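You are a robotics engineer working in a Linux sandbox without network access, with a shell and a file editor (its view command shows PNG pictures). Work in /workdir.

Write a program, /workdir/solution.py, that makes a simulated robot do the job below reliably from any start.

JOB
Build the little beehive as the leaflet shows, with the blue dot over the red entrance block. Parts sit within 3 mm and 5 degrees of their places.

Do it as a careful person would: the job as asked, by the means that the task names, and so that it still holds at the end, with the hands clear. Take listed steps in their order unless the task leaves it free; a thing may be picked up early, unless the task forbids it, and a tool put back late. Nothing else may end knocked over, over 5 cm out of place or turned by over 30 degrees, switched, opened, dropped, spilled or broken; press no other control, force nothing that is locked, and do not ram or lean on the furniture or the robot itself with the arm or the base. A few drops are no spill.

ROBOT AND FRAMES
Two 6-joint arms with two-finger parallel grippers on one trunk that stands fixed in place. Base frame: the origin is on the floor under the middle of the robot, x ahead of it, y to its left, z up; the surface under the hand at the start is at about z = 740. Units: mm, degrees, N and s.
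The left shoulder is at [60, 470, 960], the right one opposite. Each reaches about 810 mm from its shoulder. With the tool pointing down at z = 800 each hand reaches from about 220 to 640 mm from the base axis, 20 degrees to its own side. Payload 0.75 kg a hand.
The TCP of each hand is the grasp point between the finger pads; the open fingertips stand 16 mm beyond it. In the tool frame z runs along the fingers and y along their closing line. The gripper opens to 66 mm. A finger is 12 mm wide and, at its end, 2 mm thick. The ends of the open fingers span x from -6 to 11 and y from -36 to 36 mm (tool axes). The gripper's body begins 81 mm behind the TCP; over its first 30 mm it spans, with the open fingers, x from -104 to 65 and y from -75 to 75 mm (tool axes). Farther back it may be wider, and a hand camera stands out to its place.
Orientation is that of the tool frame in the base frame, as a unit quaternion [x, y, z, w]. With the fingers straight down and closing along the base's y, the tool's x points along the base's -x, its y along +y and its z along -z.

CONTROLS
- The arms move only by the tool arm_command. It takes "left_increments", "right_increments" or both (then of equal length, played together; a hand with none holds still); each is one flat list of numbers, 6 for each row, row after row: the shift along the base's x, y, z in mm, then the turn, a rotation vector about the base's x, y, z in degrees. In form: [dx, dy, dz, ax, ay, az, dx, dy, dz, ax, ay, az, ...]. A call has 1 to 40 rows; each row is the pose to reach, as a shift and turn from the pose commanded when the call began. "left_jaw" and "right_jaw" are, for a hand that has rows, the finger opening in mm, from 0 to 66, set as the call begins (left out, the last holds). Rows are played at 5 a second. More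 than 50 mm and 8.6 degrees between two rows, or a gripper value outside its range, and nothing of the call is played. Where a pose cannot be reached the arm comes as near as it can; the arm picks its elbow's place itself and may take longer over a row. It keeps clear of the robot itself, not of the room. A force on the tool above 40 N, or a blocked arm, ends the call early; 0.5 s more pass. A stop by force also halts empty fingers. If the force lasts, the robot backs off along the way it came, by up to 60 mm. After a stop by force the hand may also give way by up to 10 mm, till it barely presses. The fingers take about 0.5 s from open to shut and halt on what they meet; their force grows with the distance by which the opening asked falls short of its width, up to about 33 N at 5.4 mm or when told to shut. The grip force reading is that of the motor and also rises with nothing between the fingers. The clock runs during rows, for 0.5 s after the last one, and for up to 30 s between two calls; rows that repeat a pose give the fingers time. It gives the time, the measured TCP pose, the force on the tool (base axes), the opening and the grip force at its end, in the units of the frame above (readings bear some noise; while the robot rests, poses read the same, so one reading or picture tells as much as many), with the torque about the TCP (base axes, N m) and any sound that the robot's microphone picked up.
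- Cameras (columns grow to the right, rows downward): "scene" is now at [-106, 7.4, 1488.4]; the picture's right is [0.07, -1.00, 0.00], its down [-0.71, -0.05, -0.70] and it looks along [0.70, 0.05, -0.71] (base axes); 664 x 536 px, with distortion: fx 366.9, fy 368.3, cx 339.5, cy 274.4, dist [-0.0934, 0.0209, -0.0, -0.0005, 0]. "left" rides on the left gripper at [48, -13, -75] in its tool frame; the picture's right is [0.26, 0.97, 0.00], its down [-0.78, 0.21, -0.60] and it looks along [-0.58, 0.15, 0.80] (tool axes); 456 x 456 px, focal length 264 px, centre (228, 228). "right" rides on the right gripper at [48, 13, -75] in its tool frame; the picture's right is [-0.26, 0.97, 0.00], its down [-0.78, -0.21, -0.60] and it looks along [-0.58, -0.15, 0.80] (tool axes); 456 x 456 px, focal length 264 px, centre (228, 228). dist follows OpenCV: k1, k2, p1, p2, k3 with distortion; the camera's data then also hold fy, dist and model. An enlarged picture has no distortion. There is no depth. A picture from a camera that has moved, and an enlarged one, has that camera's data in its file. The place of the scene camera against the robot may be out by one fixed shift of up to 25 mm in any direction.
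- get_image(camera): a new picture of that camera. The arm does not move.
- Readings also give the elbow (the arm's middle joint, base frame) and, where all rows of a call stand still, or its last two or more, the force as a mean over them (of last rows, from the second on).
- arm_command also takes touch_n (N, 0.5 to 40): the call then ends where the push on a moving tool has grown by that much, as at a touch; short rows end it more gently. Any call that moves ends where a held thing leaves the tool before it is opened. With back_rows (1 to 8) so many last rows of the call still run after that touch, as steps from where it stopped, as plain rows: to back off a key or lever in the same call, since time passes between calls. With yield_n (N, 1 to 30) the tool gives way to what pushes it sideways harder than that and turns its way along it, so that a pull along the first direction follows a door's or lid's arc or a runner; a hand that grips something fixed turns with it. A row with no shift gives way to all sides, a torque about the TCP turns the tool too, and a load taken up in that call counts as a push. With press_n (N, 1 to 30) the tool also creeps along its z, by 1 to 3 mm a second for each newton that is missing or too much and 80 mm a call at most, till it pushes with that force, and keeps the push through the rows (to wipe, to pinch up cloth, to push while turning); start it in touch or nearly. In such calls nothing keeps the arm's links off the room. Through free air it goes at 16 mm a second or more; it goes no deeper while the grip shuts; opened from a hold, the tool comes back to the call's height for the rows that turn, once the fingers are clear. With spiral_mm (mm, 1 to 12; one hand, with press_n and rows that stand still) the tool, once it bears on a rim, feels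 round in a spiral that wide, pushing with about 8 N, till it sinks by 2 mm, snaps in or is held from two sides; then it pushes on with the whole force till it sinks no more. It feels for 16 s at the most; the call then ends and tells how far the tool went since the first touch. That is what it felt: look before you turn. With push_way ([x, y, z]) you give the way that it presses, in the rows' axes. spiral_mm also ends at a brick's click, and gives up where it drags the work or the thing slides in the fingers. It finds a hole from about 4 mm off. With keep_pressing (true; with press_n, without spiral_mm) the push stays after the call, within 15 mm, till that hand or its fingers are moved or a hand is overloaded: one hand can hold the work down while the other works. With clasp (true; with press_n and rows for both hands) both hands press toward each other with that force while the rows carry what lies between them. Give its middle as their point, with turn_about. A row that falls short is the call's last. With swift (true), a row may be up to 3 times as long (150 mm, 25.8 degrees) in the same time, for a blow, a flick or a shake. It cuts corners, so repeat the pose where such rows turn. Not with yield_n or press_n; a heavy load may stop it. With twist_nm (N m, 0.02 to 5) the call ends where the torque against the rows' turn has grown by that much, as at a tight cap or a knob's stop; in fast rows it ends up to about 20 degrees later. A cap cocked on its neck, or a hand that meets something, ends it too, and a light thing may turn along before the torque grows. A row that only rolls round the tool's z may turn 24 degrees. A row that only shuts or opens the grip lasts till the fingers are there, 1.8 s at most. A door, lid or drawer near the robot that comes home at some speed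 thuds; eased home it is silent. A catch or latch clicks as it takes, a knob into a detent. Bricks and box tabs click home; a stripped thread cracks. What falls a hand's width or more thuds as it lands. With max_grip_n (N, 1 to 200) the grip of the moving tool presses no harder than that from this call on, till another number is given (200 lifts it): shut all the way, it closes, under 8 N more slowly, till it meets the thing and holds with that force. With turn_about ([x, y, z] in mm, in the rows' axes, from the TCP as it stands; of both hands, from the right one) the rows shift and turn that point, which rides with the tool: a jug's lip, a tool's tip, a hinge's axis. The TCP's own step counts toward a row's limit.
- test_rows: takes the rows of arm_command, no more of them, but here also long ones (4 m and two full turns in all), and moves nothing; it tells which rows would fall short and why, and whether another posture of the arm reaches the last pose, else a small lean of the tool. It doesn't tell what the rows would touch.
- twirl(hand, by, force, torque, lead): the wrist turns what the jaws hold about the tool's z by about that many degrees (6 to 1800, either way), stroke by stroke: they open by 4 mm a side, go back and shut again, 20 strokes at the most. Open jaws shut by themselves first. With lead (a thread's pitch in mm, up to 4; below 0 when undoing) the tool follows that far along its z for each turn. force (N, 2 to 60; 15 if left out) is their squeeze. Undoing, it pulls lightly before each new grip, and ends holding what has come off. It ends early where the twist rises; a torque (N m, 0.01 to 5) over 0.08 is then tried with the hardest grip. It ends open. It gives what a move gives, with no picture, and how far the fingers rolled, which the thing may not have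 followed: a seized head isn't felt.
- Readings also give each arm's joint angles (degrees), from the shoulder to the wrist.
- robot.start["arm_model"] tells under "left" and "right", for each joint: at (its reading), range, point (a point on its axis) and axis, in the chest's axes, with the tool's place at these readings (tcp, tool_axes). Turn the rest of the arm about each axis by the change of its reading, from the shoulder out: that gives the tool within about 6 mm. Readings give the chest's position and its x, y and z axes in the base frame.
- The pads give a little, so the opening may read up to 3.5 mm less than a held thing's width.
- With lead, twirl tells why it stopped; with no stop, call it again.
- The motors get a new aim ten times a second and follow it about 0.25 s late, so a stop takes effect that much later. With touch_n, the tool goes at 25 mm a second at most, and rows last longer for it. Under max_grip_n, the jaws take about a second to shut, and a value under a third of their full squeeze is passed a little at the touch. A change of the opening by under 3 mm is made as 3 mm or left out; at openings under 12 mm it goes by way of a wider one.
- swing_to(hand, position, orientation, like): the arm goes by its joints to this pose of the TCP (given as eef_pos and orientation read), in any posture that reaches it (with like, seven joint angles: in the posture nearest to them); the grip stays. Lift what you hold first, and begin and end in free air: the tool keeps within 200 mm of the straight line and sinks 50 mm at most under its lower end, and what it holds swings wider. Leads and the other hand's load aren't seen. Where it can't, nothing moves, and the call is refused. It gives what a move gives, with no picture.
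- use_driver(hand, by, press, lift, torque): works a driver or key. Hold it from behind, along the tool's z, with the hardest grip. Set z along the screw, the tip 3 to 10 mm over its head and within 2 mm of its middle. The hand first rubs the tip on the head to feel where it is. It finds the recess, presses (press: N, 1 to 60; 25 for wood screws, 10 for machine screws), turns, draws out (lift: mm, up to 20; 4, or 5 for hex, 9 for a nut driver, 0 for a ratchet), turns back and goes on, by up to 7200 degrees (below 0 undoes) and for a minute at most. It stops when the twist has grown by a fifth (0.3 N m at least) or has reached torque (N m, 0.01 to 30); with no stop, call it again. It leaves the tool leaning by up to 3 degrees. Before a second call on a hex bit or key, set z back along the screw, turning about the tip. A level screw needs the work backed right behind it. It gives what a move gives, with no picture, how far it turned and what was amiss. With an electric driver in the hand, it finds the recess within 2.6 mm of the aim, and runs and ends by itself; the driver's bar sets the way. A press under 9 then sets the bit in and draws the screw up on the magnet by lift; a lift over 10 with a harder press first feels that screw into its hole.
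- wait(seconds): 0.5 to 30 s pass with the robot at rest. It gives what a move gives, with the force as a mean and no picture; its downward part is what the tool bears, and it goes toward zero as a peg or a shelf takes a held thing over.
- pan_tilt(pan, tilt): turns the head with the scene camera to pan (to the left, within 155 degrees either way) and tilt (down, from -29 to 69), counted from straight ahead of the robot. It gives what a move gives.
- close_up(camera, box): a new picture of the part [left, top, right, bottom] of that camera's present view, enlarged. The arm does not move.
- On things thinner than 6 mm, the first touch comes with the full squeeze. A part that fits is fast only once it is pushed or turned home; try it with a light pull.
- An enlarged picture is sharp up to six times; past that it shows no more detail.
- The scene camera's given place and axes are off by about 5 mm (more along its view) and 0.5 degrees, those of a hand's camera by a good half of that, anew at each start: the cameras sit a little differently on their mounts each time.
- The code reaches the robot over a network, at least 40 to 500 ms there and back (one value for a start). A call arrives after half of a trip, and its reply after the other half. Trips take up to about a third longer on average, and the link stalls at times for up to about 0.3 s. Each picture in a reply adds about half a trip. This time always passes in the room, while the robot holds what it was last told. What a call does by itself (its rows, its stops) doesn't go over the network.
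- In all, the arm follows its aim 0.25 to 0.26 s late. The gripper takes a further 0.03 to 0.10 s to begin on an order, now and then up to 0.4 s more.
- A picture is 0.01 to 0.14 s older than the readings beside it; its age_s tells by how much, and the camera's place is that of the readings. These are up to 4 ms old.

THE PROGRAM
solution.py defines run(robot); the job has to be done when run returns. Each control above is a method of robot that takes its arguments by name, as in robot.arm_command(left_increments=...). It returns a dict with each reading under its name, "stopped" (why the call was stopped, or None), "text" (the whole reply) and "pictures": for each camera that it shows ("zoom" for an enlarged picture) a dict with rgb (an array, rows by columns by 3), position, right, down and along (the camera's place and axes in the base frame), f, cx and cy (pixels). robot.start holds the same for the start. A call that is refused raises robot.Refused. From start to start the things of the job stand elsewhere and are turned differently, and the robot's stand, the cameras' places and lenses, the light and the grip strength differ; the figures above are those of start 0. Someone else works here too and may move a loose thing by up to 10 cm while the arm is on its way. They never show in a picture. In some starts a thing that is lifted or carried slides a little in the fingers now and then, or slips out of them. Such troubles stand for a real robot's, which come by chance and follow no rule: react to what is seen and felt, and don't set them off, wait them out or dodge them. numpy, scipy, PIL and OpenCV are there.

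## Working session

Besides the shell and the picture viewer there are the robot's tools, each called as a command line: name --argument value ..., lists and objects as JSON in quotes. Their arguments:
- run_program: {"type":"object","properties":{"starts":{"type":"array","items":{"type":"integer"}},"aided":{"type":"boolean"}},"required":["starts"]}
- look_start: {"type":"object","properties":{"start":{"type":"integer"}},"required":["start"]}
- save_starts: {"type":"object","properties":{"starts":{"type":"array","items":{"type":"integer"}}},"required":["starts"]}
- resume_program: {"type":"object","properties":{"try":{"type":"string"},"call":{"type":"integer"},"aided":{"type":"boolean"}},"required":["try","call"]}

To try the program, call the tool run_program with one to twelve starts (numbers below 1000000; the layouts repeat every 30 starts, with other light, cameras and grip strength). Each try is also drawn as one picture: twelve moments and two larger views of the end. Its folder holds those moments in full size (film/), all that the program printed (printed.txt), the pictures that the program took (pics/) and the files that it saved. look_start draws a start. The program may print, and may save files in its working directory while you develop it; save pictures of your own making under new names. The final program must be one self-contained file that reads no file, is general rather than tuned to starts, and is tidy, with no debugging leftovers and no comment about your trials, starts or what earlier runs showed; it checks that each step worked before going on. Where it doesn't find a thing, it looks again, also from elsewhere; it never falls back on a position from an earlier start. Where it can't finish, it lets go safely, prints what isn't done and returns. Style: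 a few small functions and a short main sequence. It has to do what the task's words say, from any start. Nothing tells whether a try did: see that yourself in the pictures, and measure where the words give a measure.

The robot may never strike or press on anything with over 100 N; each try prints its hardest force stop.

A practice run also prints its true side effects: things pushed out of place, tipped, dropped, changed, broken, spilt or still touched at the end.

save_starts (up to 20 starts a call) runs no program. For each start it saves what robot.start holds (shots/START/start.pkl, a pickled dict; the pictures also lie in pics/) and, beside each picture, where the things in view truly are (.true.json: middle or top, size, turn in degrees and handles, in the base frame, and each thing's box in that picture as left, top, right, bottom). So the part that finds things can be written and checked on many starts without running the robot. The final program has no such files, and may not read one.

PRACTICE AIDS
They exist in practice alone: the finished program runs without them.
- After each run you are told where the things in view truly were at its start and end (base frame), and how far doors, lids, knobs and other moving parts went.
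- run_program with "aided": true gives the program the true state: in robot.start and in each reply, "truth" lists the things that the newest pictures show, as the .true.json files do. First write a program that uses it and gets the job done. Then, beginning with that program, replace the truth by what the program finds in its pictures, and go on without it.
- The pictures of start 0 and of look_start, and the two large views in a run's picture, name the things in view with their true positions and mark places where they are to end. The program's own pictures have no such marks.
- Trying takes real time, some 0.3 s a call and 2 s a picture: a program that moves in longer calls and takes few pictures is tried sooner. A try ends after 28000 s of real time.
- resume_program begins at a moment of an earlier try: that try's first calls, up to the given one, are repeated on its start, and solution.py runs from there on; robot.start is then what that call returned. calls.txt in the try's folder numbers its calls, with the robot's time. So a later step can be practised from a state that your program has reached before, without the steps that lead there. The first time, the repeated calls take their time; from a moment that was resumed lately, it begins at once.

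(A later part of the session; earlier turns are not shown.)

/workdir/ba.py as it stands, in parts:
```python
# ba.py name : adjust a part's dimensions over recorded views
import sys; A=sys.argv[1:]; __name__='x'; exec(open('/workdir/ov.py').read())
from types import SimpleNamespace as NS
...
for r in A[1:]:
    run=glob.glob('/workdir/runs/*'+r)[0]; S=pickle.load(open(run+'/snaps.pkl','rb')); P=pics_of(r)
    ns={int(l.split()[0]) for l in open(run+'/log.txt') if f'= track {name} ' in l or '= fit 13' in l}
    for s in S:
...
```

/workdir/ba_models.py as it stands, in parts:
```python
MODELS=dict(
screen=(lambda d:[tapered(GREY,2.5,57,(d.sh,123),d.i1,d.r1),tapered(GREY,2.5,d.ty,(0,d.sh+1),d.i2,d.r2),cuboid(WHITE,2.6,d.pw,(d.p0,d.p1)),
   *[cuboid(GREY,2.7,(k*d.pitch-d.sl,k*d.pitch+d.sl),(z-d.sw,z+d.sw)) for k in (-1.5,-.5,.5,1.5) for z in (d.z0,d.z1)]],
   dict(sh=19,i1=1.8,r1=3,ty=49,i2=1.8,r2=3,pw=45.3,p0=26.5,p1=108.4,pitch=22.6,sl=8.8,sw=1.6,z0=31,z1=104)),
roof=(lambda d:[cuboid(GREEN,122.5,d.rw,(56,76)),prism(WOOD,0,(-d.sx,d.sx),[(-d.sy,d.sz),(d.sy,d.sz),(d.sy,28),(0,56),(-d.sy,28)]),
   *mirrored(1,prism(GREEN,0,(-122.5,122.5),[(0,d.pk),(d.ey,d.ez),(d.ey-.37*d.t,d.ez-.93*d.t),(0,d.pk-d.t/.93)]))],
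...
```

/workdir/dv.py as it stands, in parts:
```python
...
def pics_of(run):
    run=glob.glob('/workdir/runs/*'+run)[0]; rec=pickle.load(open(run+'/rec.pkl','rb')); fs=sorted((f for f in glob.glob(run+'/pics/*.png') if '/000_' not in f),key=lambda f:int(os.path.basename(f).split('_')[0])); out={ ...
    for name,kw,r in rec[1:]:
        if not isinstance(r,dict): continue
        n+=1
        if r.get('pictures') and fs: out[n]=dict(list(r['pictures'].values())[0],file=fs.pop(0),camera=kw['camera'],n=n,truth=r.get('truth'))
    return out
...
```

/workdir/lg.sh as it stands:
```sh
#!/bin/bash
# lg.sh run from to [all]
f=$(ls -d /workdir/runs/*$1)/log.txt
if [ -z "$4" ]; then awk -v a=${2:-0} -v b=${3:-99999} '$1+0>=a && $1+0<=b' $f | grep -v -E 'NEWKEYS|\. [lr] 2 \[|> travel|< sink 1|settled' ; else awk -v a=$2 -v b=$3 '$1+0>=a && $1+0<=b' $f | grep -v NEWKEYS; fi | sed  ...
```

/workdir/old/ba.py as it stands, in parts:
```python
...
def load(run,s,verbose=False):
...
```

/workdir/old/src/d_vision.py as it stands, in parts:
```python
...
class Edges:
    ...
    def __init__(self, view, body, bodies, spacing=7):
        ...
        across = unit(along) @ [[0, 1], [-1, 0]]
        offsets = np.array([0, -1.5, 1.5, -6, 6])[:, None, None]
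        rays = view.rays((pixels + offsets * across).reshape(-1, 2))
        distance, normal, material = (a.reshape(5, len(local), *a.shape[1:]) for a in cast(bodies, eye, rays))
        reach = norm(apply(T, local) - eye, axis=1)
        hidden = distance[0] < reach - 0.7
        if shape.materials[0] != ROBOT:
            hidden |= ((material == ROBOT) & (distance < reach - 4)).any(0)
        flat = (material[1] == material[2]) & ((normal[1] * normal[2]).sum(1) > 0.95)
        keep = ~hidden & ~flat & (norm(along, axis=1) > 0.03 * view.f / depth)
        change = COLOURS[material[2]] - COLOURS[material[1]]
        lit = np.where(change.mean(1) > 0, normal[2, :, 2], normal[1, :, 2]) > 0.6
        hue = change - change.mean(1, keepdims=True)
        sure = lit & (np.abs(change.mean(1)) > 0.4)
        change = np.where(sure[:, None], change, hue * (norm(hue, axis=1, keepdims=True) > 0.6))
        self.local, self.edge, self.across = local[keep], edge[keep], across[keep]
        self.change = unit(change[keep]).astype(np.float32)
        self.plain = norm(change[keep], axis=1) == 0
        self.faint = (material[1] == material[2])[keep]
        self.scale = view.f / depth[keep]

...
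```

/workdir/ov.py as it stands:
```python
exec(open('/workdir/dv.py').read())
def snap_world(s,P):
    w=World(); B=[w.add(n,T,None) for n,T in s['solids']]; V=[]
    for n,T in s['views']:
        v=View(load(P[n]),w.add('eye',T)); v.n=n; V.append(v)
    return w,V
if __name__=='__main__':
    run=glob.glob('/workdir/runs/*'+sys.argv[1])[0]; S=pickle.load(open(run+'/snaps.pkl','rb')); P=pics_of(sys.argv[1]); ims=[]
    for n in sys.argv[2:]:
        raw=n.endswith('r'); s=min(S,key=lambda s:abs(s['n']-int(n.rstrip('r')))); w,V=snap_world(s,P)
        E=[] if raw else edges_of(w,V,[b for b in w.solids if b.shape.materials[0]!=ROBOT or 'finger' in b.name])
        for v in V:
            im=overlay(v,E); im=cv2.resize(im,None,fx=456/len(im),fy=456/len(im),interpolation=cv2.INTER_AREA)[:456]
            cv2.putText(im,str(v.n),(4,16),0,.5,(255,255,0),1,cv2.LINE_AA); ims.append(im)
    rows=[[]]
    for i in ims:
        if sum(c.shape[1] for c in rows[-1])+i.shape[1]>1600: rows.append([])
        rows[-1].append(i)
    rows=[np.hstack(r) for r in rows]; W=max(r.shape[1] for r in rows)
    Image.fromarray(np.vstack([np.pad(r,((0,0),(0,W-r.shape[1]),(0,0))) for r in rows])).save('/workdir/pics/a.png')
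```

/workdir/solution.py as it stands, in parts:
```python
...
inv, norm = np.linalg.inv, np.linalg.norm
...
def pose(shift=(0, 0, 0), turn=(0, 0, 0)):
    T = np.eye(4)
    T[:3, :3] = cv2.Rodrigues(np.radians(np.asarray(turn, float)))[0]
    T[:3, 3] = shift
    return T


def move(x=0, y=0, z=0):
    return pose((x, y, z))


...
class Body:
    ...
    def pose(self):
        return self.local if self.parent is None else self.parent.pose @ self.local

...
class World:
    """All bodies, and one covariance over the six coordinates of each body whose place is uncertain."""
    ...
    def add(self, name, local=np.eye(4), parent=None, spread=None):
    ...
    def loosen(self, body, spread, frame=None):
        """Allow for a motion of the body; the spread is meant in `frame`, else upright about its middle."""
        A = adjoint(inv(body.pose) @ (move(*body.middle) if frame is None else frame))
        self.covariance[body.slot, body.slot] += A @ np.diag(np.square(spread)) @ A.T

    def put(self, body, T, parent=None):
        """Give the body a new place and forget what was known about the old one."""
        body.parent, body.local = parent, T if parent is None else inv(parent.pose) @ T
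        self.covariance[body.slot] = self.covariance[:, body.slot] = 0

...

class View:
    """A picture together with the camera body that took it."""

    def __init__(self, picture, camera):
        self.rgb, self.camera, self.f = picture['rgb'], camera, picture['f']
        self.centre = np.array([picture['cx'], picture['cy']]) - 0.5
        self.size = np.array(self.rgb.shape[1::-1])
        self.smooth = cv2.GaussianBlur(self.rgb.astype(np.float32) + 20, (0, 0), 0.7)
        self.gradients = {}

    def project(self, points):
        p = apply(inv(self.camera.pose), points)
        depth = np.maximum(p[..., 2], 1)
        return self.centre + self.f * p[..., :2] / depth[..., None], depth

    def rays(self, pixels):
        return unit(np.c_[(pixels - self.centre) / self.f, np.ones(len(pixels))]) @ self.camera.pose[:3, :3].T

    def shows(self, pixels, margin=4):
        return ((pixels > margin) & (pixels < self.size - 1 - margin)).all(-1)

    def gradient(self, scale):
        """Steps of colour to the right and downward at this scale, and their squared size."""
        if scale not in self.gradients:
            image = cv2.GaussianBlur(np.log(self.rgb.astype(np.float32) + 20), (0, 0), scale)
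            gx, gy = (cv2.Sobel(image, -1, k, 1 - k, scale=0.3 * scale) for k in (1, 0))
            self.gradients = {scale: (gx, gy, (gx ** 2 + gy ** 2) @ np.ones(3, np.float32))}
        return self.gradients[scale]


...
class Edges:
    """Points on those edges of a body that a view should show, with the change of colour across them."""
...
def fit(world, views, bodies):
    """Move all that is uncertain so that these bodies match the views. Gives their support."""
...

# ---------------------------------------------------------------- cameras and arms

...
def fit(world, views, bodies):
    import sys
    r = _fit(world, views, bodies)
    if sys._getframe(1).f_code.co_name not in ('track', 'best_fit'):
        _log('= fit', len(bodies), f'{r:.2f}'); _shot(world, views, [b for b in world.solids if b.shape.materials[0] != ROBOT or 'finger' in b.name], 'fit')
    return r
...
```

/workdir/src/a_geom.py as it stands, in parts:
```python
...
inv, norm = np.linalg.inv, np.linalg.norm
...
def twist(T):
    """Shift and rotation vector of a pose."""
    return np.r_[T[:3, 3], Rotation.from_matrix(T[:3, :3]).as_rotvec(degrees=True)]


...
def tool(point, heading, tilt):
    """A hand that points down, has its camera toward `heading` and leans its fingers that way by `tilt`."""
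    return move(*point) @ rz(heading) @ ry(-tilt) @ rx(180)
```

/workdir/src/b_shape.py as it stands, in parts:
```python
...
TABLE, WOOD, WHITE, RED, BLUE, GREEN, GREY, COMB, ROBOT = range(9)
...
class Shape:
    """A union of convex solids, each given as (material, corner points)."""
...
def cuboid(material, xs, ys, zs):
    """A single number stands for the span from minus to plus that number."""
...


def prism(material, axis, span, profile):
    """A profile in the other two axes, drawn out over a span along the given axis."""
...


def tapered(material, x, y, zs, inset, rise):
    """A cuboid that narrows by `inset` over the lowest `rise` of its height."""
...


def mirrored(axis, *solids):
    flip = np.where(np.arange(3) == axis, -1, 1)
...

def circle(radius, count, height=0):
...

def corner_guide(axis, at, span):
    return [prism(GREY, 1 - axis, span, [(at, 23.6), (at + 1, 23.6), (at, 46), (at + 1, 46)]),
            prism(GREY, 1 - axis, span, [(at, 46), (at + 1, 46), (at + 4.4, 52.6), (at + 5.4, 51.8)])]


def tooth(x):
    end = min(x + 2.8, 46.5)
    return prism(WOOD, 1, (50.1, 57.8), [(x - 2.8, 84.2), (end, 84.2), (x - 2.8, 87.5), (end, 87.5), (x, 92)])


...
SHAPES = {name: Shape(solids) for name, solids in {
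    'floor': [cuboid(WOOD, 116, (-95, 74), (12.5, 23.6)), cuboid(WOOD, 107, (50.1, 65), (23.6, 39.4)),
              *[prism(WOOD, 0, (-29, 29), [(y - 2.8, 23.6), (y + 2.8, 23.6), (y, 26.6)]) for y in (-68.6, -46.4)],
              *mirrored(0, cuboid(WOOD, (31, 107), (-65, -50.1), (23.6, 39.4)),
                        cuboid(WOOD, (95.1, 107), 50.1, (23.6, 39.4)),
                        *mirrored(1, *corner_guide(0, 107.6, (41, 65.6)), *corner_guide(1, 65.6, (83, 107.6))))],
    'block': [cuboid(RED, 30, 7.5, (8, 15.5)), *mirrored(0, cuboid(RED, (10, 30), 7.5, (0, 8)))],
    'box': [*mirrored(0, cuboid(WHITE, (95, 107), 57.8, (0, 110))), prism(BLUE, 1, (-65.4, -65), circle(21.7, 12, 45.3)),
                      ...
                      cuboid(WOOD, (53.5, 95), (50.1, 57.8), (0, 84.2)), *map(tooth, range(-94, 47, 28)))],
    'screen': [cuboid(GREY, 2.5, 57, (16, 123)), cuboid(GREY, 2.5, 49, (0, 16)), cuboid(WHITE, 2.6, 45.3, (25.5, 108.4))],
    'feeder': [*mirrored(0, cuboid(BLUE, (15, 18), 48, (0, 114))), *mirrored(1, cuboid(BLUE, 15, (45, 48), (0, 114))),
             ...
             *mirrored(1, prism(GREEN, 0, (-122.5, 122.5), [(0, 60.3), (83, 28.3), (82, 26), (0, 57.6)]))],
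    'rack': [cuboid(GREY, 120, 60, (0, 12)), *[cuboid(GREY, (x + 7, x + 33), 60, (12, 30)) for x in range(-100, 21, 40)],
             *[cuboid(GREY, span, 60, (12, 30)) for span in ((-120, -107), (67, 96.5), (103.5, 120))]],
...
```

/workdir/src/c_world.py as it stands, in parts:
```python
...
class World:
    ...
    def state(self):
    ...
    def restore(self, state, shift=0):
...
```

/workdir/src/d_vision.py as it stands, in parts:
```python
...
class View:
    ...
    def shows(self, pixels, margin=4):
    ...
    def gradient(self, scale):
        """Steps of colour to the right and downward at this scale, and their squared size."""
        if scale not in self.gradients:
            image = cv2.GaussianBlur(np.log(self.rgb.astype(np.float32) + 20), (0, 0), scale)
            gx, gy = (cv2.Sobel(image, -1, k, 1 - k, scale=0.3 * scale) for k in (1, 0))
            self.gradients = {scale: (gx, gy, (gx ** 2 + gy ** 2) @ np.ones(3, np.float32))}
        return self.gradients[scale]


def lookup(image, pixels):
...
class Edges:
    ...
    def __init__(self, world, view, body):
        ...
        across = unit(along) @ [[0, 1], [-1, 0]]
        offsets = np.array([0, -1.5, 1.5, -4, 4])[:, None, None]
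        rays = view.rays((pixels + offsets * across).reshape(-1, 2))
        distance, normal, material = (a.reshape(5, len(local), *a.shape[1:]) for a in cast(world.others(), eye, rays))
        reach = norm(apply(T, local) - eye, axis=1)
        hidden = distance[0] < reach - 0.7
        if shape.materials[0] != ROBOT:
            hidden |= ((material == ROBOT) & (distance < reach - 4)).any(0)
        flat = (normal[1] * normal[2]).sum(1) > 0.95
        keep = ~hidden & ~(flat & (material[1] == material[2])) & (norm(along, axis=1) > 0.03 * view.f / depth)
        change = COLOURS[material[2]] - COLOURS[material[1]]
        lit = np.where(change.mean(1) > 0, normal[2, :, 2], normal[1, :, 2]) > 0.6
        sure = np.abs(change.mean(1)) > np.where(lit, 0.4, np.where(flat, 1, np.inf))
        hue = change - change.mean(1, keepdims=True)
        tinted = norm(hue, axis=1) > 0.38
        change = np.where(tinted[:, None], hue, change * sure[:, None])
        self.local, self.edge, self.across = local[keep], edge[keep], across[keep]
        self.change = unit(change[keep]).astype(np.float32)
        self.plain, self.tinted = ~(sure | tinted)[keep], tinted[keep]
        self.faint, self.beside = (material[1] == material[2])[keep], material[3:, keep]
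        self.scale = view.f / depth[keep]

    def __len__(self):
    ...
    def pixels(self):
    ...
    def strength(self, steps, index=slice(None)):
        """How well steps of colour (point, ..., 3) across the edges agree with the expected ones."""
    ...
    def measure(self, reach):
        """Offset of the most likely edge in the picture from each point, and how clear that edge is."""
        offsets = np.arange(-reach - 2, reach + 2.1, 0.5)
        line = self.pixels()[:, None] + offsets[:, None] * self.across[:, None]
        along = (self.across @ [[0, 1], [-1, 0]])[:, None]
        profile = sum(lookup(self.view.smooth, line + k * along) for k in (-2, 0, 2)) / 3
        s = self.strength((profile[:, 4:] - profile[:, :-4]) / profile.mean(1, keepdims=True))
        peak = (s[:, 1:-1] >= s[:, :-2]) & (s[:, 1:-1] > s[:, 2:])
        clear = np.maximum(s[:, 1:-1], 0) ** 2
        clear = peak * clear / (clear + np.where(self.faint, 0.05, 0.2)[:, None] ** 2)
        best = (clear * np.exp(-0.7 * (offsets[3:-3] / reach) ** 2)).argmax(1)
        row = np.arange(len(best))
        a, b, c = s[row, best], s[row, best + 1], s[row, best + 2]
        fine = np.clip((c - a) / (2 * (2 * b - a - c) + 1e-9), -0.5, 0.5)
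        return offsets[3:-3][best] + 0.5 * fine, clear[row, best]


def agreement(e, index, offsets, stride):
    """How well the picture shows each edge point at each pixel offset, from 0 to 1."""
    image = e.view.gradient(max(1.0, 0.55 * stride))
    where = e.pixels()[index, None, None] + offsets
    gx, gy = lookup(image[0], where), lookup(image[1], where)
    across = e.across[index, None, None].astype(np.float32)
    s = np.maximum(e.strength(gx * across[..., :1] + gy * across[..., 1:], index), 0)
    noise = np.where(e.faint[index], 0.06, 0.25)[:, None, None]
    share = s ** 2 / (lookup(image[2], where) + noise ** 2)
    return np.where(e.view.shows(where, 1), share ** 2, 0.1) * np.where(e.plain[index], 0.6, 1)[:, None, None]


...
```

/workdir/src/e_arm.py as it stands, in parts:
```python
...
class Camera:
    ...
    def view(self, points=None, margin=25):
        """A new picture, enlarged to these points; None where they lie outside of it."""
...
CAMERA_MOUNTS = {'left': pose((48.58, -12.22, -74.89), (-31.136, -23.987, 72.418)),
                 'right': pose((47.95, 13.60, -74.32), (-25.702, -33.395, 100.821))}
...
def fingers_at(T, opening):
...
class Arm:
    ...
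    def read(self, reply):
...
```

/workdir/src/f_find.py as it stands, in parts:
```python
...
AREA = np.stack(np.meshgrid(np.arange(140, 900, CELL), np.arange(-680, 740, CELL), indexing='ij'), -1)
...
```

```bash
cd /workdir && python - <<'E'
s=open('src/d_vision.py').read()
s=s.replace("tinted = norm(hue, axis=1) > 0.38","tinted = norm(hue, axis=1) > 0.36 + 0.1 * np.abs(change.mean(1))")
s=s.replace('''at this scale, and their squared size."""''','''at this scale."""''')
s=s.replace("""            gx, gy = (cv2.Sobel(image, -1, k, 1 - k, scale=0.3 * scale) for k in (1, 0))
            self.gradients = {scale: (gx, gy, (gx ** 2 + gy ** 2) @ np.ones(3, np.float32))}
""","""            gx, gy = (cv2.Sobel(image, -1, k, 1 - k, scale=0.3 * scale) for k in (1, 0))
            ones = np.ones(3, np.float32)
            whole, grey = (gx ** 2 + gy ** 2) @ ones, ((gx @ ones) ** 2 + (gy @ ones) ** 2) / 3
            self.gradients = {scale: (gx, gy, whole, whole - 0.97 * grey)}
""")
s=s.replace('''at this scale."""''','''at this scale, and their squared size in all and in hue."""''')
a=s.index("    image = e.view.gradient(max"); b=s.index("    return np.where(e.view.shows(where, 1)")
s=s[:a]+"""    where = e.pixels()[index, None, None] + offsets
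    gx, gy, whole, hue = (lookup(image, where) for image in e.view.gradient(max(1.0, 0.55 * stride)))
    across = e.across[index, None, None].astype(np.float32)
    s = np.maximum(e.strength(gx * across[..., :1] + gy * across[..., 1:], index), 0)
    share = s ** 2 / (np.where(e.tinted[index, None, None], hue, whole) + (1.25 * e.weak[index, None, None]) ** 2)
"""+s[b:]
s=s.replace("""        self.scale = view.f / depth[keep]
""","""        self.scale, self.weak = view.f / depth[keep], np.select([self.faint, self.tinted], [0.05, 0.12], 0.2)
""")
s=s.replace("np.where(self.faint, 0.05, 0.2)[:, None] ** 2)","self.weak[:, None] ** 2)")
open('src/d_vision.py','w').write(s)

s=open('src/b_shape.py').read()
a=s.index("    'screen': ["); b=s.index("    'rack': [")
s=s[:a]+"""    'screen': [tapered(GREY, 2.5, 57, (19, 123), 2, 5), tapered(GREY, 2.5, 49.1, (0, 20), 2, 5),
               cuboid(WHITE, 2.6, 45.2, (28, 108)),
               *[cuboid(ROBOT, 2.7, (y - 8.9, y + 8.9), (z - 1.6, z + 1.6))
                 for y in (-33.8, -11.3, 11.3, 33.8) for z in (32, 104)]],
    'feeder': [*mirrored(0, cuboid(BLUE, (15, 18), 48, (3.5, 114))), *mirrored(1, cuboid(BLUE, 15, (45, 48), (3.5, 114))),
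               cuboid(BLUE, 15, 2, (3.5, 114)), tapered(BLUE, 18, 48, (0, 4.5), 3, 3.5)],
    'frame': [cuboid(WOOD, 10, 56.5, (79, 87.2)), cuboid(WOOD, 3.8, 12.8, (87.2, 102)), tapered(WOOD, 6, 46, (0, 7), 2, 4),
              *mirrored(1, cuboid(WOOD, 6, (40, 46), (7, 79))), cuboid(COMB, 1, 40, (7, 79))],
    'board': [cuboid(WOOD, 107, 65, (5, 9.6)), cuboid(WOOD, 80, 40, (0, 5)), prism(WOOD, 2, (9.6, 28), circle(12.1, 12))],
    'roof': [cuboid(GREEN, 122.5, 8.5, (56, 76)),
             prism(WOOD, 0, (-115.7, 115.7), [(-73.5, 0), (73.5, 0), (73.5, 28), (0, 56), (-73.5, 28)]),
             *mirrored(1, prism(GREEN, 0, (-122.5, 122.5), [(0, 61), (83, 28.8), (81.8, 25.6), (0, 57.3)]))],
"""+s[b:]
open('src/b_shape.py','w').write(s)
E
cat >> ba_models.py <<'E'
def _g(d,axis,at,span):
    return [prism(GREY, 1 - axis, span, [(at, 23.6), (at + d.t, 23.6), (at, d.gz), (at + d.t, d.gz)]),
            prism(GREY, 1 - axis, span, [(at, d.gz), (at + d.t, d.gz-d.dz), (at + d.gf, d.top), (at + d.gf+d.t, d.top-d.dz)])]
MODELS.update(
floor=(lambda d:[cuboid(WOOD, 116, (-95, 74), (d.pz, 23.6)), cuboid(WOOD, 107, (50.1, 65), (23.6, d.rz)),
   *[prism(WOOD, 0, (-d.rl, d.rl), [(-57.5+k*a,z) for a,z in ((d.a0,23.6),(d.a0+d.w,23.6),(d.a1,d.h1),(d.a2,d.h2))]) for k in (-1,1)],
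   *mirrored(0, cuboid(WOOD, (d.gap, 107), (-65, -50.1), (23.6, d.rz)), cuboid(WOOD, (95.1, 107), 50.1, (23.6, d.rz)),
      *mirrored(1, *_g(d,0, 107+d.c, (65-d.l0, 65+d.l1)), *_g(d,1, 65+d.c, (107-d.l0, 107+d.l1))))],
   dict(pz=12.5,rz=39.4,rl=29,a0=8.3,w=2.2,a1=10.8,h1=28,a2=12.5,h2=27,gap=31,c=.6,l0=24,l1=.6,t=2,gz=46,dz=1,gf=4,top=52.4)))
E
R="012_start0 012_start2 012_start14 012_start15 012_start22"
sed -i "s/if f'= track {name} ' in l or/if f'= track {name} ' in l and name!='floor' or name=='floor' and '= track block' in l or/" ba.py
python ba.py floor $R | tail -3
```

```text
3 0.676 pz=11.75 rz=39.20 rl=30.03 a0=8.09 w=3.49 a1=10.64 h1=26.49 a2=12.23 h2=24.86 gap=31.15 c=0.49 l0=23.92 l1=0.39 t=1.80 gz=45.97 dz=-0.10 gf=3.89 top=51.35
3 0.677 pz=11.75 rz=39.20 rl=30.07 a0=8.09 w=3.50 a1=10.65 h1=26.46 a2=12.26 h2=24.54 gap=31.14 c=0.49 l0=23.91 l1=0.38 t=1.82 gz=45.99 dz=-0.10 gf=3.88 top=51.35
sd [0.08 0.04 0.03 0.03 0.08 0.03 0.07 0.03 0.08 0.03 0.02 0.03 0.03 0.03 0.04 0.05 0.03 0.05]
```

View /workdir/pics/floor.png

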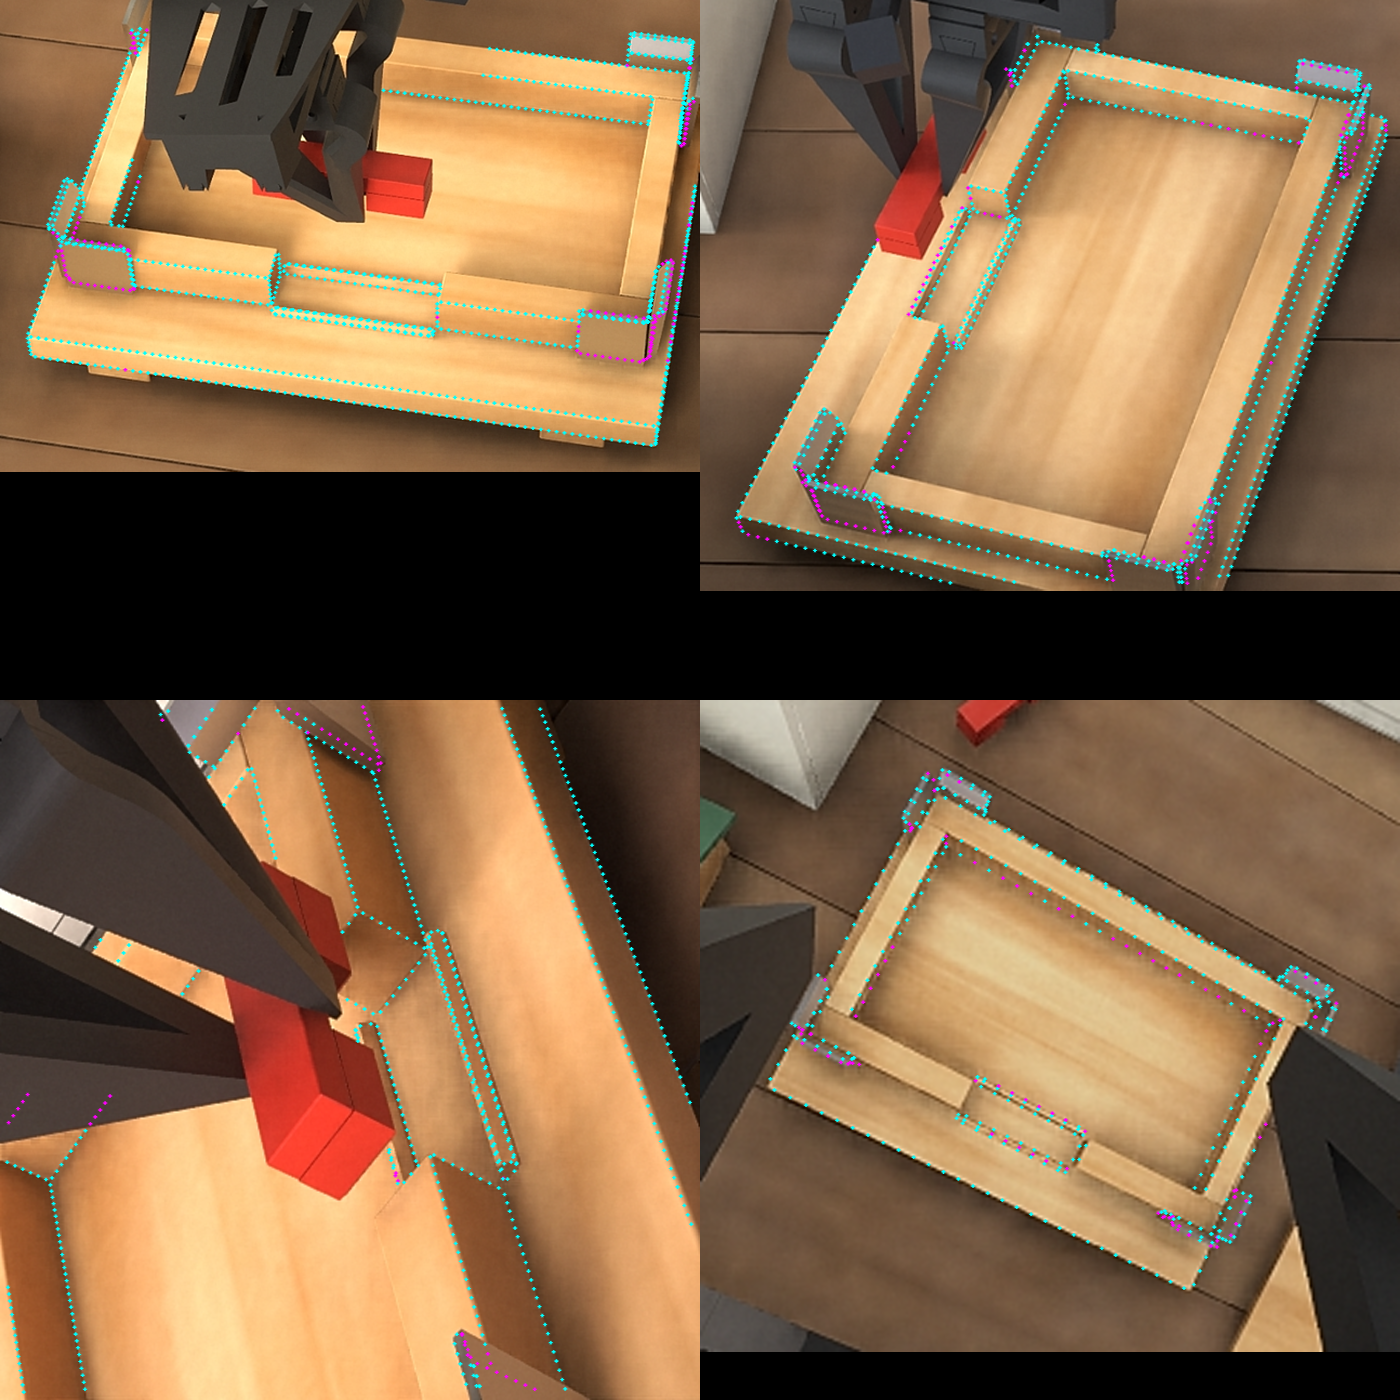

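```bash
cd /workdir && python - <<'E'
s=open('ba_models.py').read()
s=s.replace("(at + d.t, d.gz-d.dz), (at + d.gf, d.top), (at + d.gf+d.t, d.top-d.dz)","(at + d.t2, d.gz-d.dz), (at + d.gf, d.top), (at + d.gf+d.t2, d.top-d.dz)")
s=s.replace("t=2,gz=46,dz=1,gf=4,top=52.4","t=3.2,t2=2.2,gz=46,dz=1.5,gf=4.3,top=52")
s=s.replace("pz=12.5,rz=39.4,rl=29,a0=8.3,w=2.2,a1=10.8,h1=28,a2=12.5,h2=27","pz=11.8,rz=39.3,rl=30,a0=8.1,w=3,a1=10.7,h1=26.6,a2=12.2,h2=25")
open('ba_models.py','w').write(s)
E
cat > tconv.py <<'E'
# convergence of single-view fits from perturbed poses
import sys; A=sys.argv[1:]; __name__='x'; exec(open('/workdir/ov.py').read())
if len(A)>2: exec(open(A[2]).read())
R=np.random.default_rng(1)
for name in A[0].split(','):
    res=[]
    for r in A[1].split(','):
        run=glob.glob('/workdir/runs/*'+r)[0]; S=pickle.load(open(run+'/snaps.pkl','rb')); P=pics_of(r)
        L={int(l.split()[0]):l for l in open(run+'/log.txt') if f'= track {name} ' in l}
        SS=[s for s in S if s['n'] in L]
        for s in SS[::1+len(SS)//7]:
            for k in range(len(s['views'])):
                w=World(); B=[w.add(n,T,None,np.zeros(6) if n==name else None) for n,T in s['solids']]; n,T=s['views'][k]; v=View(load(P[n]),w.add('eye',T))
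                at=np.array(L[s['n']].split('] [')[1].split(),float); b=min((b for b in B if b.name==name),key=lambda b:norm(b.pose[:3,3]-at))
                if len(Edges(w,v,b))<50: continue
                T0=b.pose; M=move(*b.shape.middle); e=Edges(w,v,b); out=[]
                for j in range(4):
                    w.put(b,T0@M@pose(R.normal(0,2.5,3),R.normal(0,1.5,3))@inv(M)); w.loosen(b,(2.5,2.5,2.5,1.5,1.5,1.5)); out.append((fit(w,[v],[b]),e.pixels()))
                b.local=T0; ref=e.pixels()
                res+=[(sup,np.mean(np.abs(((px-ref)*e.across).sum(1))/e.scale)) for sup,px in out]
    res=np.array(res); print(name,len(res),'support %.2f'%res[:,0].mean(),'low %.2f'%(res[:,0]<.4).mean(),'median %.2f'%np.median(res[:,1]),'>1mm %.3f'%(res[:,1]>1).mean(),'>2mm %.3f'%(res[:,1]>2).mean(),flush=True)
E
python - <<'E'
s=open('/workdir/runs/012_start0/solution.py').read()
open('/workdir/old/vision012.py','w').write(s[s.index('class View:'):s.index('# ---------------------------------------------------------------- cameras and arms')])
E
R="012_start0 012_start2 012_start14 012_start15 012_start22"
(python ba.py floor $R | tail -2;  python tconv.py block,roof,feeder,frame,screen 012_start0,012_start2,012_start15 ) > o1.txt &
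python tconv.py block,roof,feeder,frame,screen 012_start0,012_start2,012_start15 old/vision012.py > o2.txt; wait; cat o1.txt; echo old; cat o2.txt
```

```text
3 0.694 pz=11.71 rz=39.16 rl=30.12 a0=8.09 w=4.20 a1=10.63 h1=26.43 a2=12.26 h2=24.41 gap=31.14 c=0.65 l0=23.88 l1=0.29 t=3.78 t2=1.93 gz=45.75 dz=-0.11 gf=3.65 top=51.33
sd [0.08 0.04 0.03 0.03 0.05 0.03 0.06 0.03 0.08 0.03 0.02 0.02 0.02 0.04 0.03 0.04 0.05 0.03 0.05]
block 148 support 0.67 low 0.00 median 0.14 >1mm 0.014 >2mm 0.007
roof 144 support 0.62 low 0.02 median 0.26 >1mm 0.076 >2mm 0.021
feeder 152 support 0.78 low 0.00 median 0.12 >1mm 0.026 >2mm 0.000
frame 164 support 0.71 low 0.00 median 0.16 >1mm 0.018 >2mm 0.006
screen 116 support 0.72 low 0.04 median 0.38 >1mm 0.233 >2mm 0.181
old
block 148 support 0.59 low 0.09 median 0.17 >1mm 0.122 >2mm 0.108
roof 144 support 0.50 low 0.12 median 0.30 >1mm 0.174 >2mm 0.035
feeder 152 support 0.67 low 0.02 median 0.12 >1mm 0.066 >2mm 0.020
frame 164 support 0.67 low 0.01 median 0.17 >1mm 0.037 >2mm 0.018
screen 116 support 0.72 low 0.03 median 0.36 >1mm 0.216 >2mm 0.164
```

```bash
cd /workdir && python - <<'E'
s=open('src/b_shape.py').read()
a=s.index("def corner_guide"); b=s.index("def tooth")
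s=s[:a]+'''def corner_guide(axis, at, span):
    return [prism(GREY, 1 - axis, span, [(at, 23.6), (at + 3.8, 23.6), (at + 3.8, 51.5), (at, 45.8)])]


'''+s[b:]
s=s.replace("""    return [prism(GREY, 1 - axis, span, [(at, 23.6), (at + 3.8, 23.6), (at + 3.8, 51.5), (at, 45.8)])]""","""    return prism(GREY, 1 - axis, span, [(at, 23.6), (at + 3.9, 23.6), (at + 3.9, 51.7), (at, 45.8)])""")
a=s.index("    'floor': ["); b=s.index("    'block': [")
s=s[:a]+"""    'floor': [cuboid(WOOD, 116, (-95, 74), (12, 23.6)), cuboid(WOOD, 107, (50.1, 65), (23.6, 39.3)),
              *[prism(WOOD, 0, (-30, 30), [(y - 2.3, 23.6), (y + 2.3, 23.6), (y, 26.5)]) for y in (-68, -47)],
              *mirrored(0, cuboid(WOOD, (31, 107), (-65, -50.1), (23.6, 39.3)),
                        cuboid(WOOD, (95.1, 107), 50.1, (23.6, 39.3)),
                        *mirrored(1, corner_guide(0, 107.6, (41, 65.3)), corner_guide(1, 65.6, (83, 107.3))))],
"""+s[b:]
open('src/b_shape.py','w').write(s)
s=open('tconv.py').read()
s=s.replace("b.local=T0; ref=e.pixels()","w.put(b,T0); w.loosen(b,(1,1,1,.5,.5,.5)); ref=max(out+[(fit(w,[v],[b])+.03,e.pixels())],key=lambda o:o[0])[1]")
s=s.replace("for sup,px in out]\n","for sup,px in out]\n                if os.environ.get('V') and max(x[1] for x in res[-4:])>1.5: print(r,n,len(e),np.round(res[-4:],2).tolist())\n")
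open('tconv.py','w').write(s)
E
cat > v1.py <<'E'
SHAPES['screen']=Shape([tapered(GREY, 2.5, 57, (19, 123), 2, 5), tapered(GREY, 2.5, 49.1, (0, 20), 2, 5), cuboid(WHITE, 2.6, 45.2, (28, 108))])
E
V=1 python tconv.py screen 012_start0,012_start2,012_start15,012_start14 > o1.txt &
V=1 python tconv.py screen 012_start0,012_start2,012_start15,012_start14 v1.py > o2.txt; wait; cat o1.txt; echo noslots; cat o2.txt
```

```text
012_start0 111 231 [[0.74, 0.0], [0.64, 7.52], [0.65, 6.1], [0.66, 6.14]]
012_start0 134 187 [[0.7, 0.15], [0.65, 1.81], [0.75, 0.03], [0.76, 0.11]]
012_start0 136 210 [[0.7, 0.05], [0.66, 0.2], [0.67, 0.13], [0.57, 2.13]]
012_start0 158 230 [[0.7, 0.24], [0.69, 0.35], [0.66, 2.55], [0.7, 0.13]]
012_start0 160 57 [[0.23, 8.36], [0.21, 0.82], [0.18, 10.46], [0.23, 0.0]]
012_start2 111 320 [[0.79, 0.02], [0.76, 0.3], [0.38, 1.79], [0.79, 0.04]]
012_start2 112 81 [[0.75, 0.24], [0.65, 2.51], [0.79, 0.0], [0.68, 0.24]]
012_start2 124 232 [[0.64, 0.03], [0.64, 0.12], [0.63, 0.04], [0.6, 2.63]]
012_start2 131 280 [[0.62, 0.04], [0.51, 3.0], [0.6, 0.1], [0.63, 0.08]]
012_start2 146 149 [[0.51, 0.12], [0.52, 0.05], [0.54, 0.1], [0.28, 2.52]]
012_start15 150 269 [[0.89, 0.0], [0.72, 5.28], [0.66, 5.08], [0.46, 3.41]]
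012_start15 168 228 [[0.73, 0.19], [0.66, 2.13], [0.73, 0.09], [0.74, 0.07]]
012_start15 176 282 [[0.56, 0.73], [0.69, 0.04], [0.54, 2.9], [0.69, 0.03]]
012_start14 130 240 [[0.85, 0.13], [0.6, 2.01], [0.67, 2.61], [0.66, 1.89]]
012_start14 143 199 [[0.76, 0.14], [0.76, 0.09], [0.75, 0.1], [0.6, 1.77]]
012_start14 150 280 [[0.77, 0.08], [0.54, 3.64], [0.78, 0.05], [0.78, 0.04]]
012_start14 164 200 [[0.77, 0.04], [0.76, 0.11], [0.77, 0.02], [0.57, 7.08]]
012_start14 166 156 [[0.56, 0.79], [0.62, 0.31], [0.62, 0.08], [0.5, 2.6]]
screen 152 support 0.72 low 0.04 median 0.04 >1mm 0.164 >2mm 0.138
noslots
012_start0 111 188 [[0.56, 3.59], [0.63, 1.82], [0.66, 0.14], [0.65, 0.11]]
012_start0 134 156 [[0.39, 2.12], [0.63, 1.57], [0.72, 0.04], [0.71, 0.1]]
012_start2 124 183 [[0.62, 0.07], [0.64, 2.34], [0.62, 0.05], [0.57, 2.64]]
012_start15 150 219 [[0.2, 1.67], [0.52, 1.0], [0.48, 0.87], [0.55, 0.59]]
012_start14 131 247 [[0.67, 0.1], [0.53, 2.04], [0.65, 0.27], [0.7, 0.0]]
012_start14 165 276 [[0.65, 0.04], [0.65, 0.03], [0.64, 0.06], [0.45, 4.5]]
screen 148 support 0.71 low 0.01 median 0.07 >1mm 0.088 >2mm 0.041
```

```bash
cd /workdir && python - <<'E'
s=open('src/b_shape.py').read()
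s=s.replace("""               cuboid(WHITE, 2.6, 45.2, (28, 108)),
               *[cuboid(ROBOT, 2.7, (y - 8.9, y + 8.9), (z - 1.6, z + 1.6))
                 for y in (-33.8, -11.3, 11.3, 33.8) for z in (32, 104)]],
""","""               cuboid(WHITE, 2.6, 45.2, (28, 108))],
""")
open('src/b_shape.py','w').write(s)
s=open('src/d_vision.py').read()
s=s.replace("""        flat = (normal[1] * normal[2]).sum(1) > 0.95
        keep = ~hidden & ~(flat & (material[1] == material[2])) & (norm(along, axis=1) > 0.03 * view.f / depth)
""","""        flat = (material[1] == material[2]) & ((normal[1] * normal[2]).sum(1) > 0.95)
        keep = ~hidden & ~flat & (norm(along, axis=1) > 0.03 * view.f / depth)
""")
s=s.replace("""        sure = np.abs(change.mean(1)) > np.where(lit, 0.4, np.where(flat, 1, np.inf))
""","""        sure = lit & (np.abs(change.mean(1)) > 0.4)
""")
open('src/d_vision.py','w').write(s)
E
cat > tfing.py <<'E'
import sys; A=sys.argv[1:]; __name__='x'; exec(open('/workdir/ov.py').read())
for run in sorted(glob.glob('/workdir/runs/*'))[int(A[0])::2]:
    r=os.path.basename(run)
    if not os.path.exists(run+'/rec.pkl') or not glob.glob(run+'/pics/*') or not os.path.exists(run+'/log.txt'): continue
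    P=pics_of(r)
    for h in ('left','right'):
        ns=[n for n in P if P[n]['camera']==h][:4]
        w=World(); hand=w.add('hand',tool((400,0,1050),0,0)); F=[w.add(n,T,hand) for n,(_,T) in zip(('finger+','finger-','knuckle+','knuckle-'),fingers_at(np.eye(4),66))]
        eye=w.add('eye',CAMERA_MOUNTS[h],hand,(2,2,3.5,.3,.3,.3)); V=[View(load(P[n]),eye) for n in ns]; st=w.state(); out=[]
        for k in range(6):
            w.restore(st); out.append((fit(w,V,F[:2]),twist(inv(CAMERA_MOUNTS[h])@eye.local)))
        b=max(out,key=lambda o:o[0]); print(r,h[0],np.array([o[0] for o in out]),b[1],'spread',np.array([norm(o[1][:3]-b[1][:3]) for o in out]).round(1))
E
python tfing.py 0 > o1.txt & python tfing.py 1 > o2.txt; wait; cat o1.txt o2.txt | sort
```

```text
008_start2 l [0.76 0.76 0.76 0.76 0.76 0.76] [-1.45 -3.02 -0.47  0.07 -0.08 -0.2 ] spread [0. 0. 0. 0. 0. 0.]
008_start2 r [0.78 0.78 0.78 0.78 0.78 0.78] [ 1.34  1.8  -5.31 -0.12  0.13  0.22] spread [0. 0. 0. 0. 0. 0.]
008_start4 l [0.79 0.79 0.79 0.79 0.79 0.79] [-1.93 -0.63 -3.28  0.24 -0.11  0.13] spread [0. 0. 0. 0. 0. 0.]
008_start4 r [0.78 0.78 0.78 0.78 0.78 0.78] [-2.36 -0.72 -1.94 -0.06 -0.07  0.03] spread [0. 0. 0. 0. 0. 0.]
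008_start9 l [0.76 0.75 0.76 0.75 0.75 0.75] [-1.32 -3.47  0.84  0.13  0.11 -0.06] spread [0. 0. 0. 0. 0. 0.]
008_start9 r [0.74 0.74 0.74 0.74 0.74 0.74] [-3.16  0.56 -0.12 -0.02 -0.13  0.03] spread [0. 0. 0. 0. 0. 0.]
011_start13 l [0.79 0.79 0.79 0.79 0.79 0.79] [-0.54 -0.29 -1.13  0.18  0.02 -0.38] spread [0. 0. 0. 0. 0. 0.]
011_start13 r [0.74 0.74 0.74 0.74 0.74 0.74] [-2.86  2.22 -1.02 -0.16 -0.03  0.3 ] spread [0.  0.1 0.  0.  0.  0. ]
011_start2 l [0.77 0.77 0.77 0.77 0.77 0.77] [-1.35 -2.98 -0.51  0.08 -0.12 -0.17] spread [0. 0. 0. 0. 0. 0.]
011_start2 r [0.77 0.77 0.77 0.77 0.77 0.77] [ 1.31  1.84 -5.34 -0.1   0.14  0.22] spread [0. 0. 0. 0. 0. 0.]
012_start0 l [0.65 0.65 0.65 0.65 0.65 0.65] [-1.47  3.4   2.45  0.12 -0.   -0.01] spread [0. 0. 0. 0. 0. 0.]
012_start0 r [0.67 0.67 0.67 0.67 0.67 0.67] [-4.18 -1.06 -2.91 -0.01 -0.13  0.14] spread [0. 0. 0. 0. 0. 0.]
012_start14 l [0.82 0.82 0.82 0.82 0.82 0.82] [-0.18  0.56  4.13  0.04  0.09  0.08] spread [0. 0. 0. 0. 0. 0.]
012_start14 r [0.78 0.78 0.78 0.78 0.78 0.78] [-3.31  2.75  1.4  -0.13 -0.18  0.29] spread [0. 0. 0. 0. 0. 0.]
012_start15 l [0.65 0.65 0.65 0.65 0.65 0.65] [-4.6   0.75 -4.53 -0.01 -0.12 -0.14] spread [0. 0. 0. 0. 0. 0.]
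012_start15 r [0.81 0.82 0.81 0.81 0.81 0.81] [-2.14  1.34  4.06 -0.38 -0.06  0.07] spread [0. 0. 0. 0. 0. 0.]
012_start18 l [0.69 0.69 0.69 0.69 0.69 0.69] [-1.61  0.68  0.65  0.13  0.03 -0.05] spread [0. 0. 0. 0. 0. 0.]
012_start18 r [0.75 0.75 0.75 0.75 0.75 0.75] [ 2.66 -1.46 -8.43 -0.06  0.18  0.02] spread [0. 0. 0. 0. 0. 0.]
012_start2 l [0.78 0.78 0.78 0.78 0.78 0.78] [-1.35 -2.93 -0.55  0.11 -0.13 -0.19] spread [0. 0. 0. 0. 0. 0.]
012_start2 r [0.78 0.78 0.78 0.78 0.78 0.78] [ 1.3   1.81 -5.29 -0.12  0.14  0.21] spread [0. 0. 0. 0. 0. 0.]
012_start22 l [0.72 0.72 0.72 0.72 0.72 0.72] [ 0.79 -1.61  7.84  0.05  0.04  0.14] spread [0. 0. 0. 0. 0. 0.]
012_start22 r [0.69 0.68 0.68 0.69 0.68 0.69] [-0.18 -2.15 -2.12  0.08 -0.02 -0.1 ] spread [0. 0. 0. 0. 0. 0.]
```

```bash
cd /workdir && for s in 14 15; do n=$(grep -m1 'left the tool' runs/012_start$s/log.txt | awk '{print $1}'); ./lg.sh 012_start$s $((n-6)) $((n)) all | grep -v '! ' | cut -c1-230; echo; done; python - <<'E'
exec(open('/workdir/dv.py').read())
T=pickle.load(open('/workdir/tables.pkl','rb'))
for s in range(0,30,3):
    p=AREA[T[s]>0]; m=p[np.abs(p[:,1])<10]; print(s,'x at y=0',m[:,0].min(),m[:,0].max(),'y',p[:,1].min(),p[:,1].max())
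E
```

```text
 235 503 = track rack 0.64 [0.63, 0.65] [474.6 -193.3 740.] [0.1 -0. -87.6] d [-0. -0.1 -0. -0. -0. 0.] TRUE d=[-14.6 -3.7 0.] yaw -88.0 tilt 0 z [740.0, 770.0]
 235 503 = track frame 0.80 [0.85, 0.65] [471.1 -93.2 752.] [0.4 0.1 -87.7] d [-0.1 0.5 -0.1 0.3 0.1 -0.] TRUE d=[-14.8 -4.7 0.] yaw -88.0 tilt 0 z [752.0, 854.0]
 236 506 . r 8 [21.7 0.2 -29.9 -0.6 -0.1 -0.6] at [380.2, -98.0, 853.8] F [-4.8, -7.0, 2.6] op 37.9 0.0 
 236 506 settled [-1.63, -0.63, 0.29, -0.17, -0.31, 0.27] q [62. 25.9 104.7 -55.3 41. -77.1]
 238 506 = track rack 0.64 [0.65, 0.63] [474.6 -193.3 740.] [0.1 -0. -87.6] d [-0. -0. 0. -0. 0. 0.] TRUE d=[-14.6 -3.7 0.] yaw -88.0 tilt 0 z [740.0, 770.0]
 238 506 = track frame 0.75 [0.82, 0.62] [471. -93.2 752.] [0.4 0.1 -87.8] d [-0.1 -0. -0. -0. 0. -0.1] TRUE d=[-14.7 -4.7 -0.] yaw -88.0 tilt 0 z [752.0, 854.0]
 239 509 . r 6 [15.4 0.4 -15.6 0.1 -0.3 0.1] at [396.0, -98.3, 839.2] F [-3.9, -6.3, 2.3] op 37.9 0.1 
 239 509 settled [0.8, 0.49, -0.35, 0.13, 0.18, -0.07] q [60.1 28.7 103.5 -58. 38.8 -75.7]
 240 511 . r 3 [-3. 0.4 3.1 -0. -0.1 0.5] {'right_jaw': 0.0} at [396.3, -98.3, 839.3] F [-1.0, -1.1, 0.6] op 18.7 32.8 
 241 513 . r 10 [1. 1.6 48. 0.5 -0.4 0.] at [396.1, -97.4, 874.3] F [0.8, 1.2, 0.7] op 0.0 25.7 stopped in row 8 (right hand): the held thing left the tool; the commanded pose is now the measured one
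 241 513 SEATED frame False [282.6 90.9 0.8 -0. -0.2 7.1] TRUE d=[-14.3 -5.4 -34.5] yaw -88.0 tilt 0 z [752.0, 854.0]
 241 513 > recover
 241 513 > travel left

 583 1326 = track roof 0.52 [0.51, 0.51] [297.1 477.8 739.8] [0.1 0.1 -95.8] d [-0.1 -0.1 -0. 0. 0. 0.] TRUE d=[-7. -6.8 0.2] yaw 84.0 tilt 0 z [740.0, 816.0]
 584 1330 . l 6 [-7.9 -13.9 -28.2 -1. 1.8 -0.6] at [288.8, 474.9, 814.8] F [0.9, 1.5, 4.4] op 35.4 0.0 
 584 1330 settled [-0.48, -0.74, -0.51, -0.16, -0.2, 0.25] q [16. 5.6 140.8 -23.9 46.3 -48.8]
 585 1331 . l 3 [4.5 3.1 3.2 0.4 -0.8 0.4] {'left_jaw': 0.0} at [288.6, 474.9, 814.6] F [-3.4, -3.0, 0.6] op 17.4 33.3 
 586 1333 . l 6 [3.2 2.1 25.6 0.4 -0.5 0.1] at [289.0, 475.9, 836.7] F [-0.2, 0.7, -7.5] op 17.4 33.1 
 586 1333 > place roof V(left 0.1 G(18,[0. 0. 67.],tilt 20,side 0))
 586 1333 > viewpoint right
 586 1333 > travel right
 587 1335 . r 7 [-81.9 -10.7 56.9 1.6 -1.8 -19.7] at [357.9, -52.3, 1055.5] F [9.7, 5.0, -0.2] op 65.7 0.0 
 587 1335 > travel left
 588 1339 . l 40 [83.9 -93.5 229.3 6.3 -25.2 -121.] at [295.9, 477.9, 971.2] F [1.0, -0.2, 1.2] op 0.0 25.2 stopped in row 10 (left hand): the held thing left the tool; the commanded pose is now the measured one heard=thud
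 588 1339 SEATED roof False [-131.3 283.5 22.9 0.2 -0.7 -86.] TRUE d=[-14.9 -6.3 -158.] yaw 84.0 tilt 0 z [740.0, 816.0]
 588 1339 > recover
 588 1339 > travel right

0 x at y=0 266 878 y -524 694
3 x at y=0 296 890 y -452 652
6 x at y=0 230 896 y -482 730
9 x at y=0 242 824 y -500 736
12 x at y=0 236 896 y -536 610
15 x at y=0 248 896 y -452 388
18 x at y=0 236 896 y -524 706
21 x at y=0 248 896 y -494 592
24 x at y=0 242 854 y -512 730
27 x at y=0 230 848 y -458 580
```

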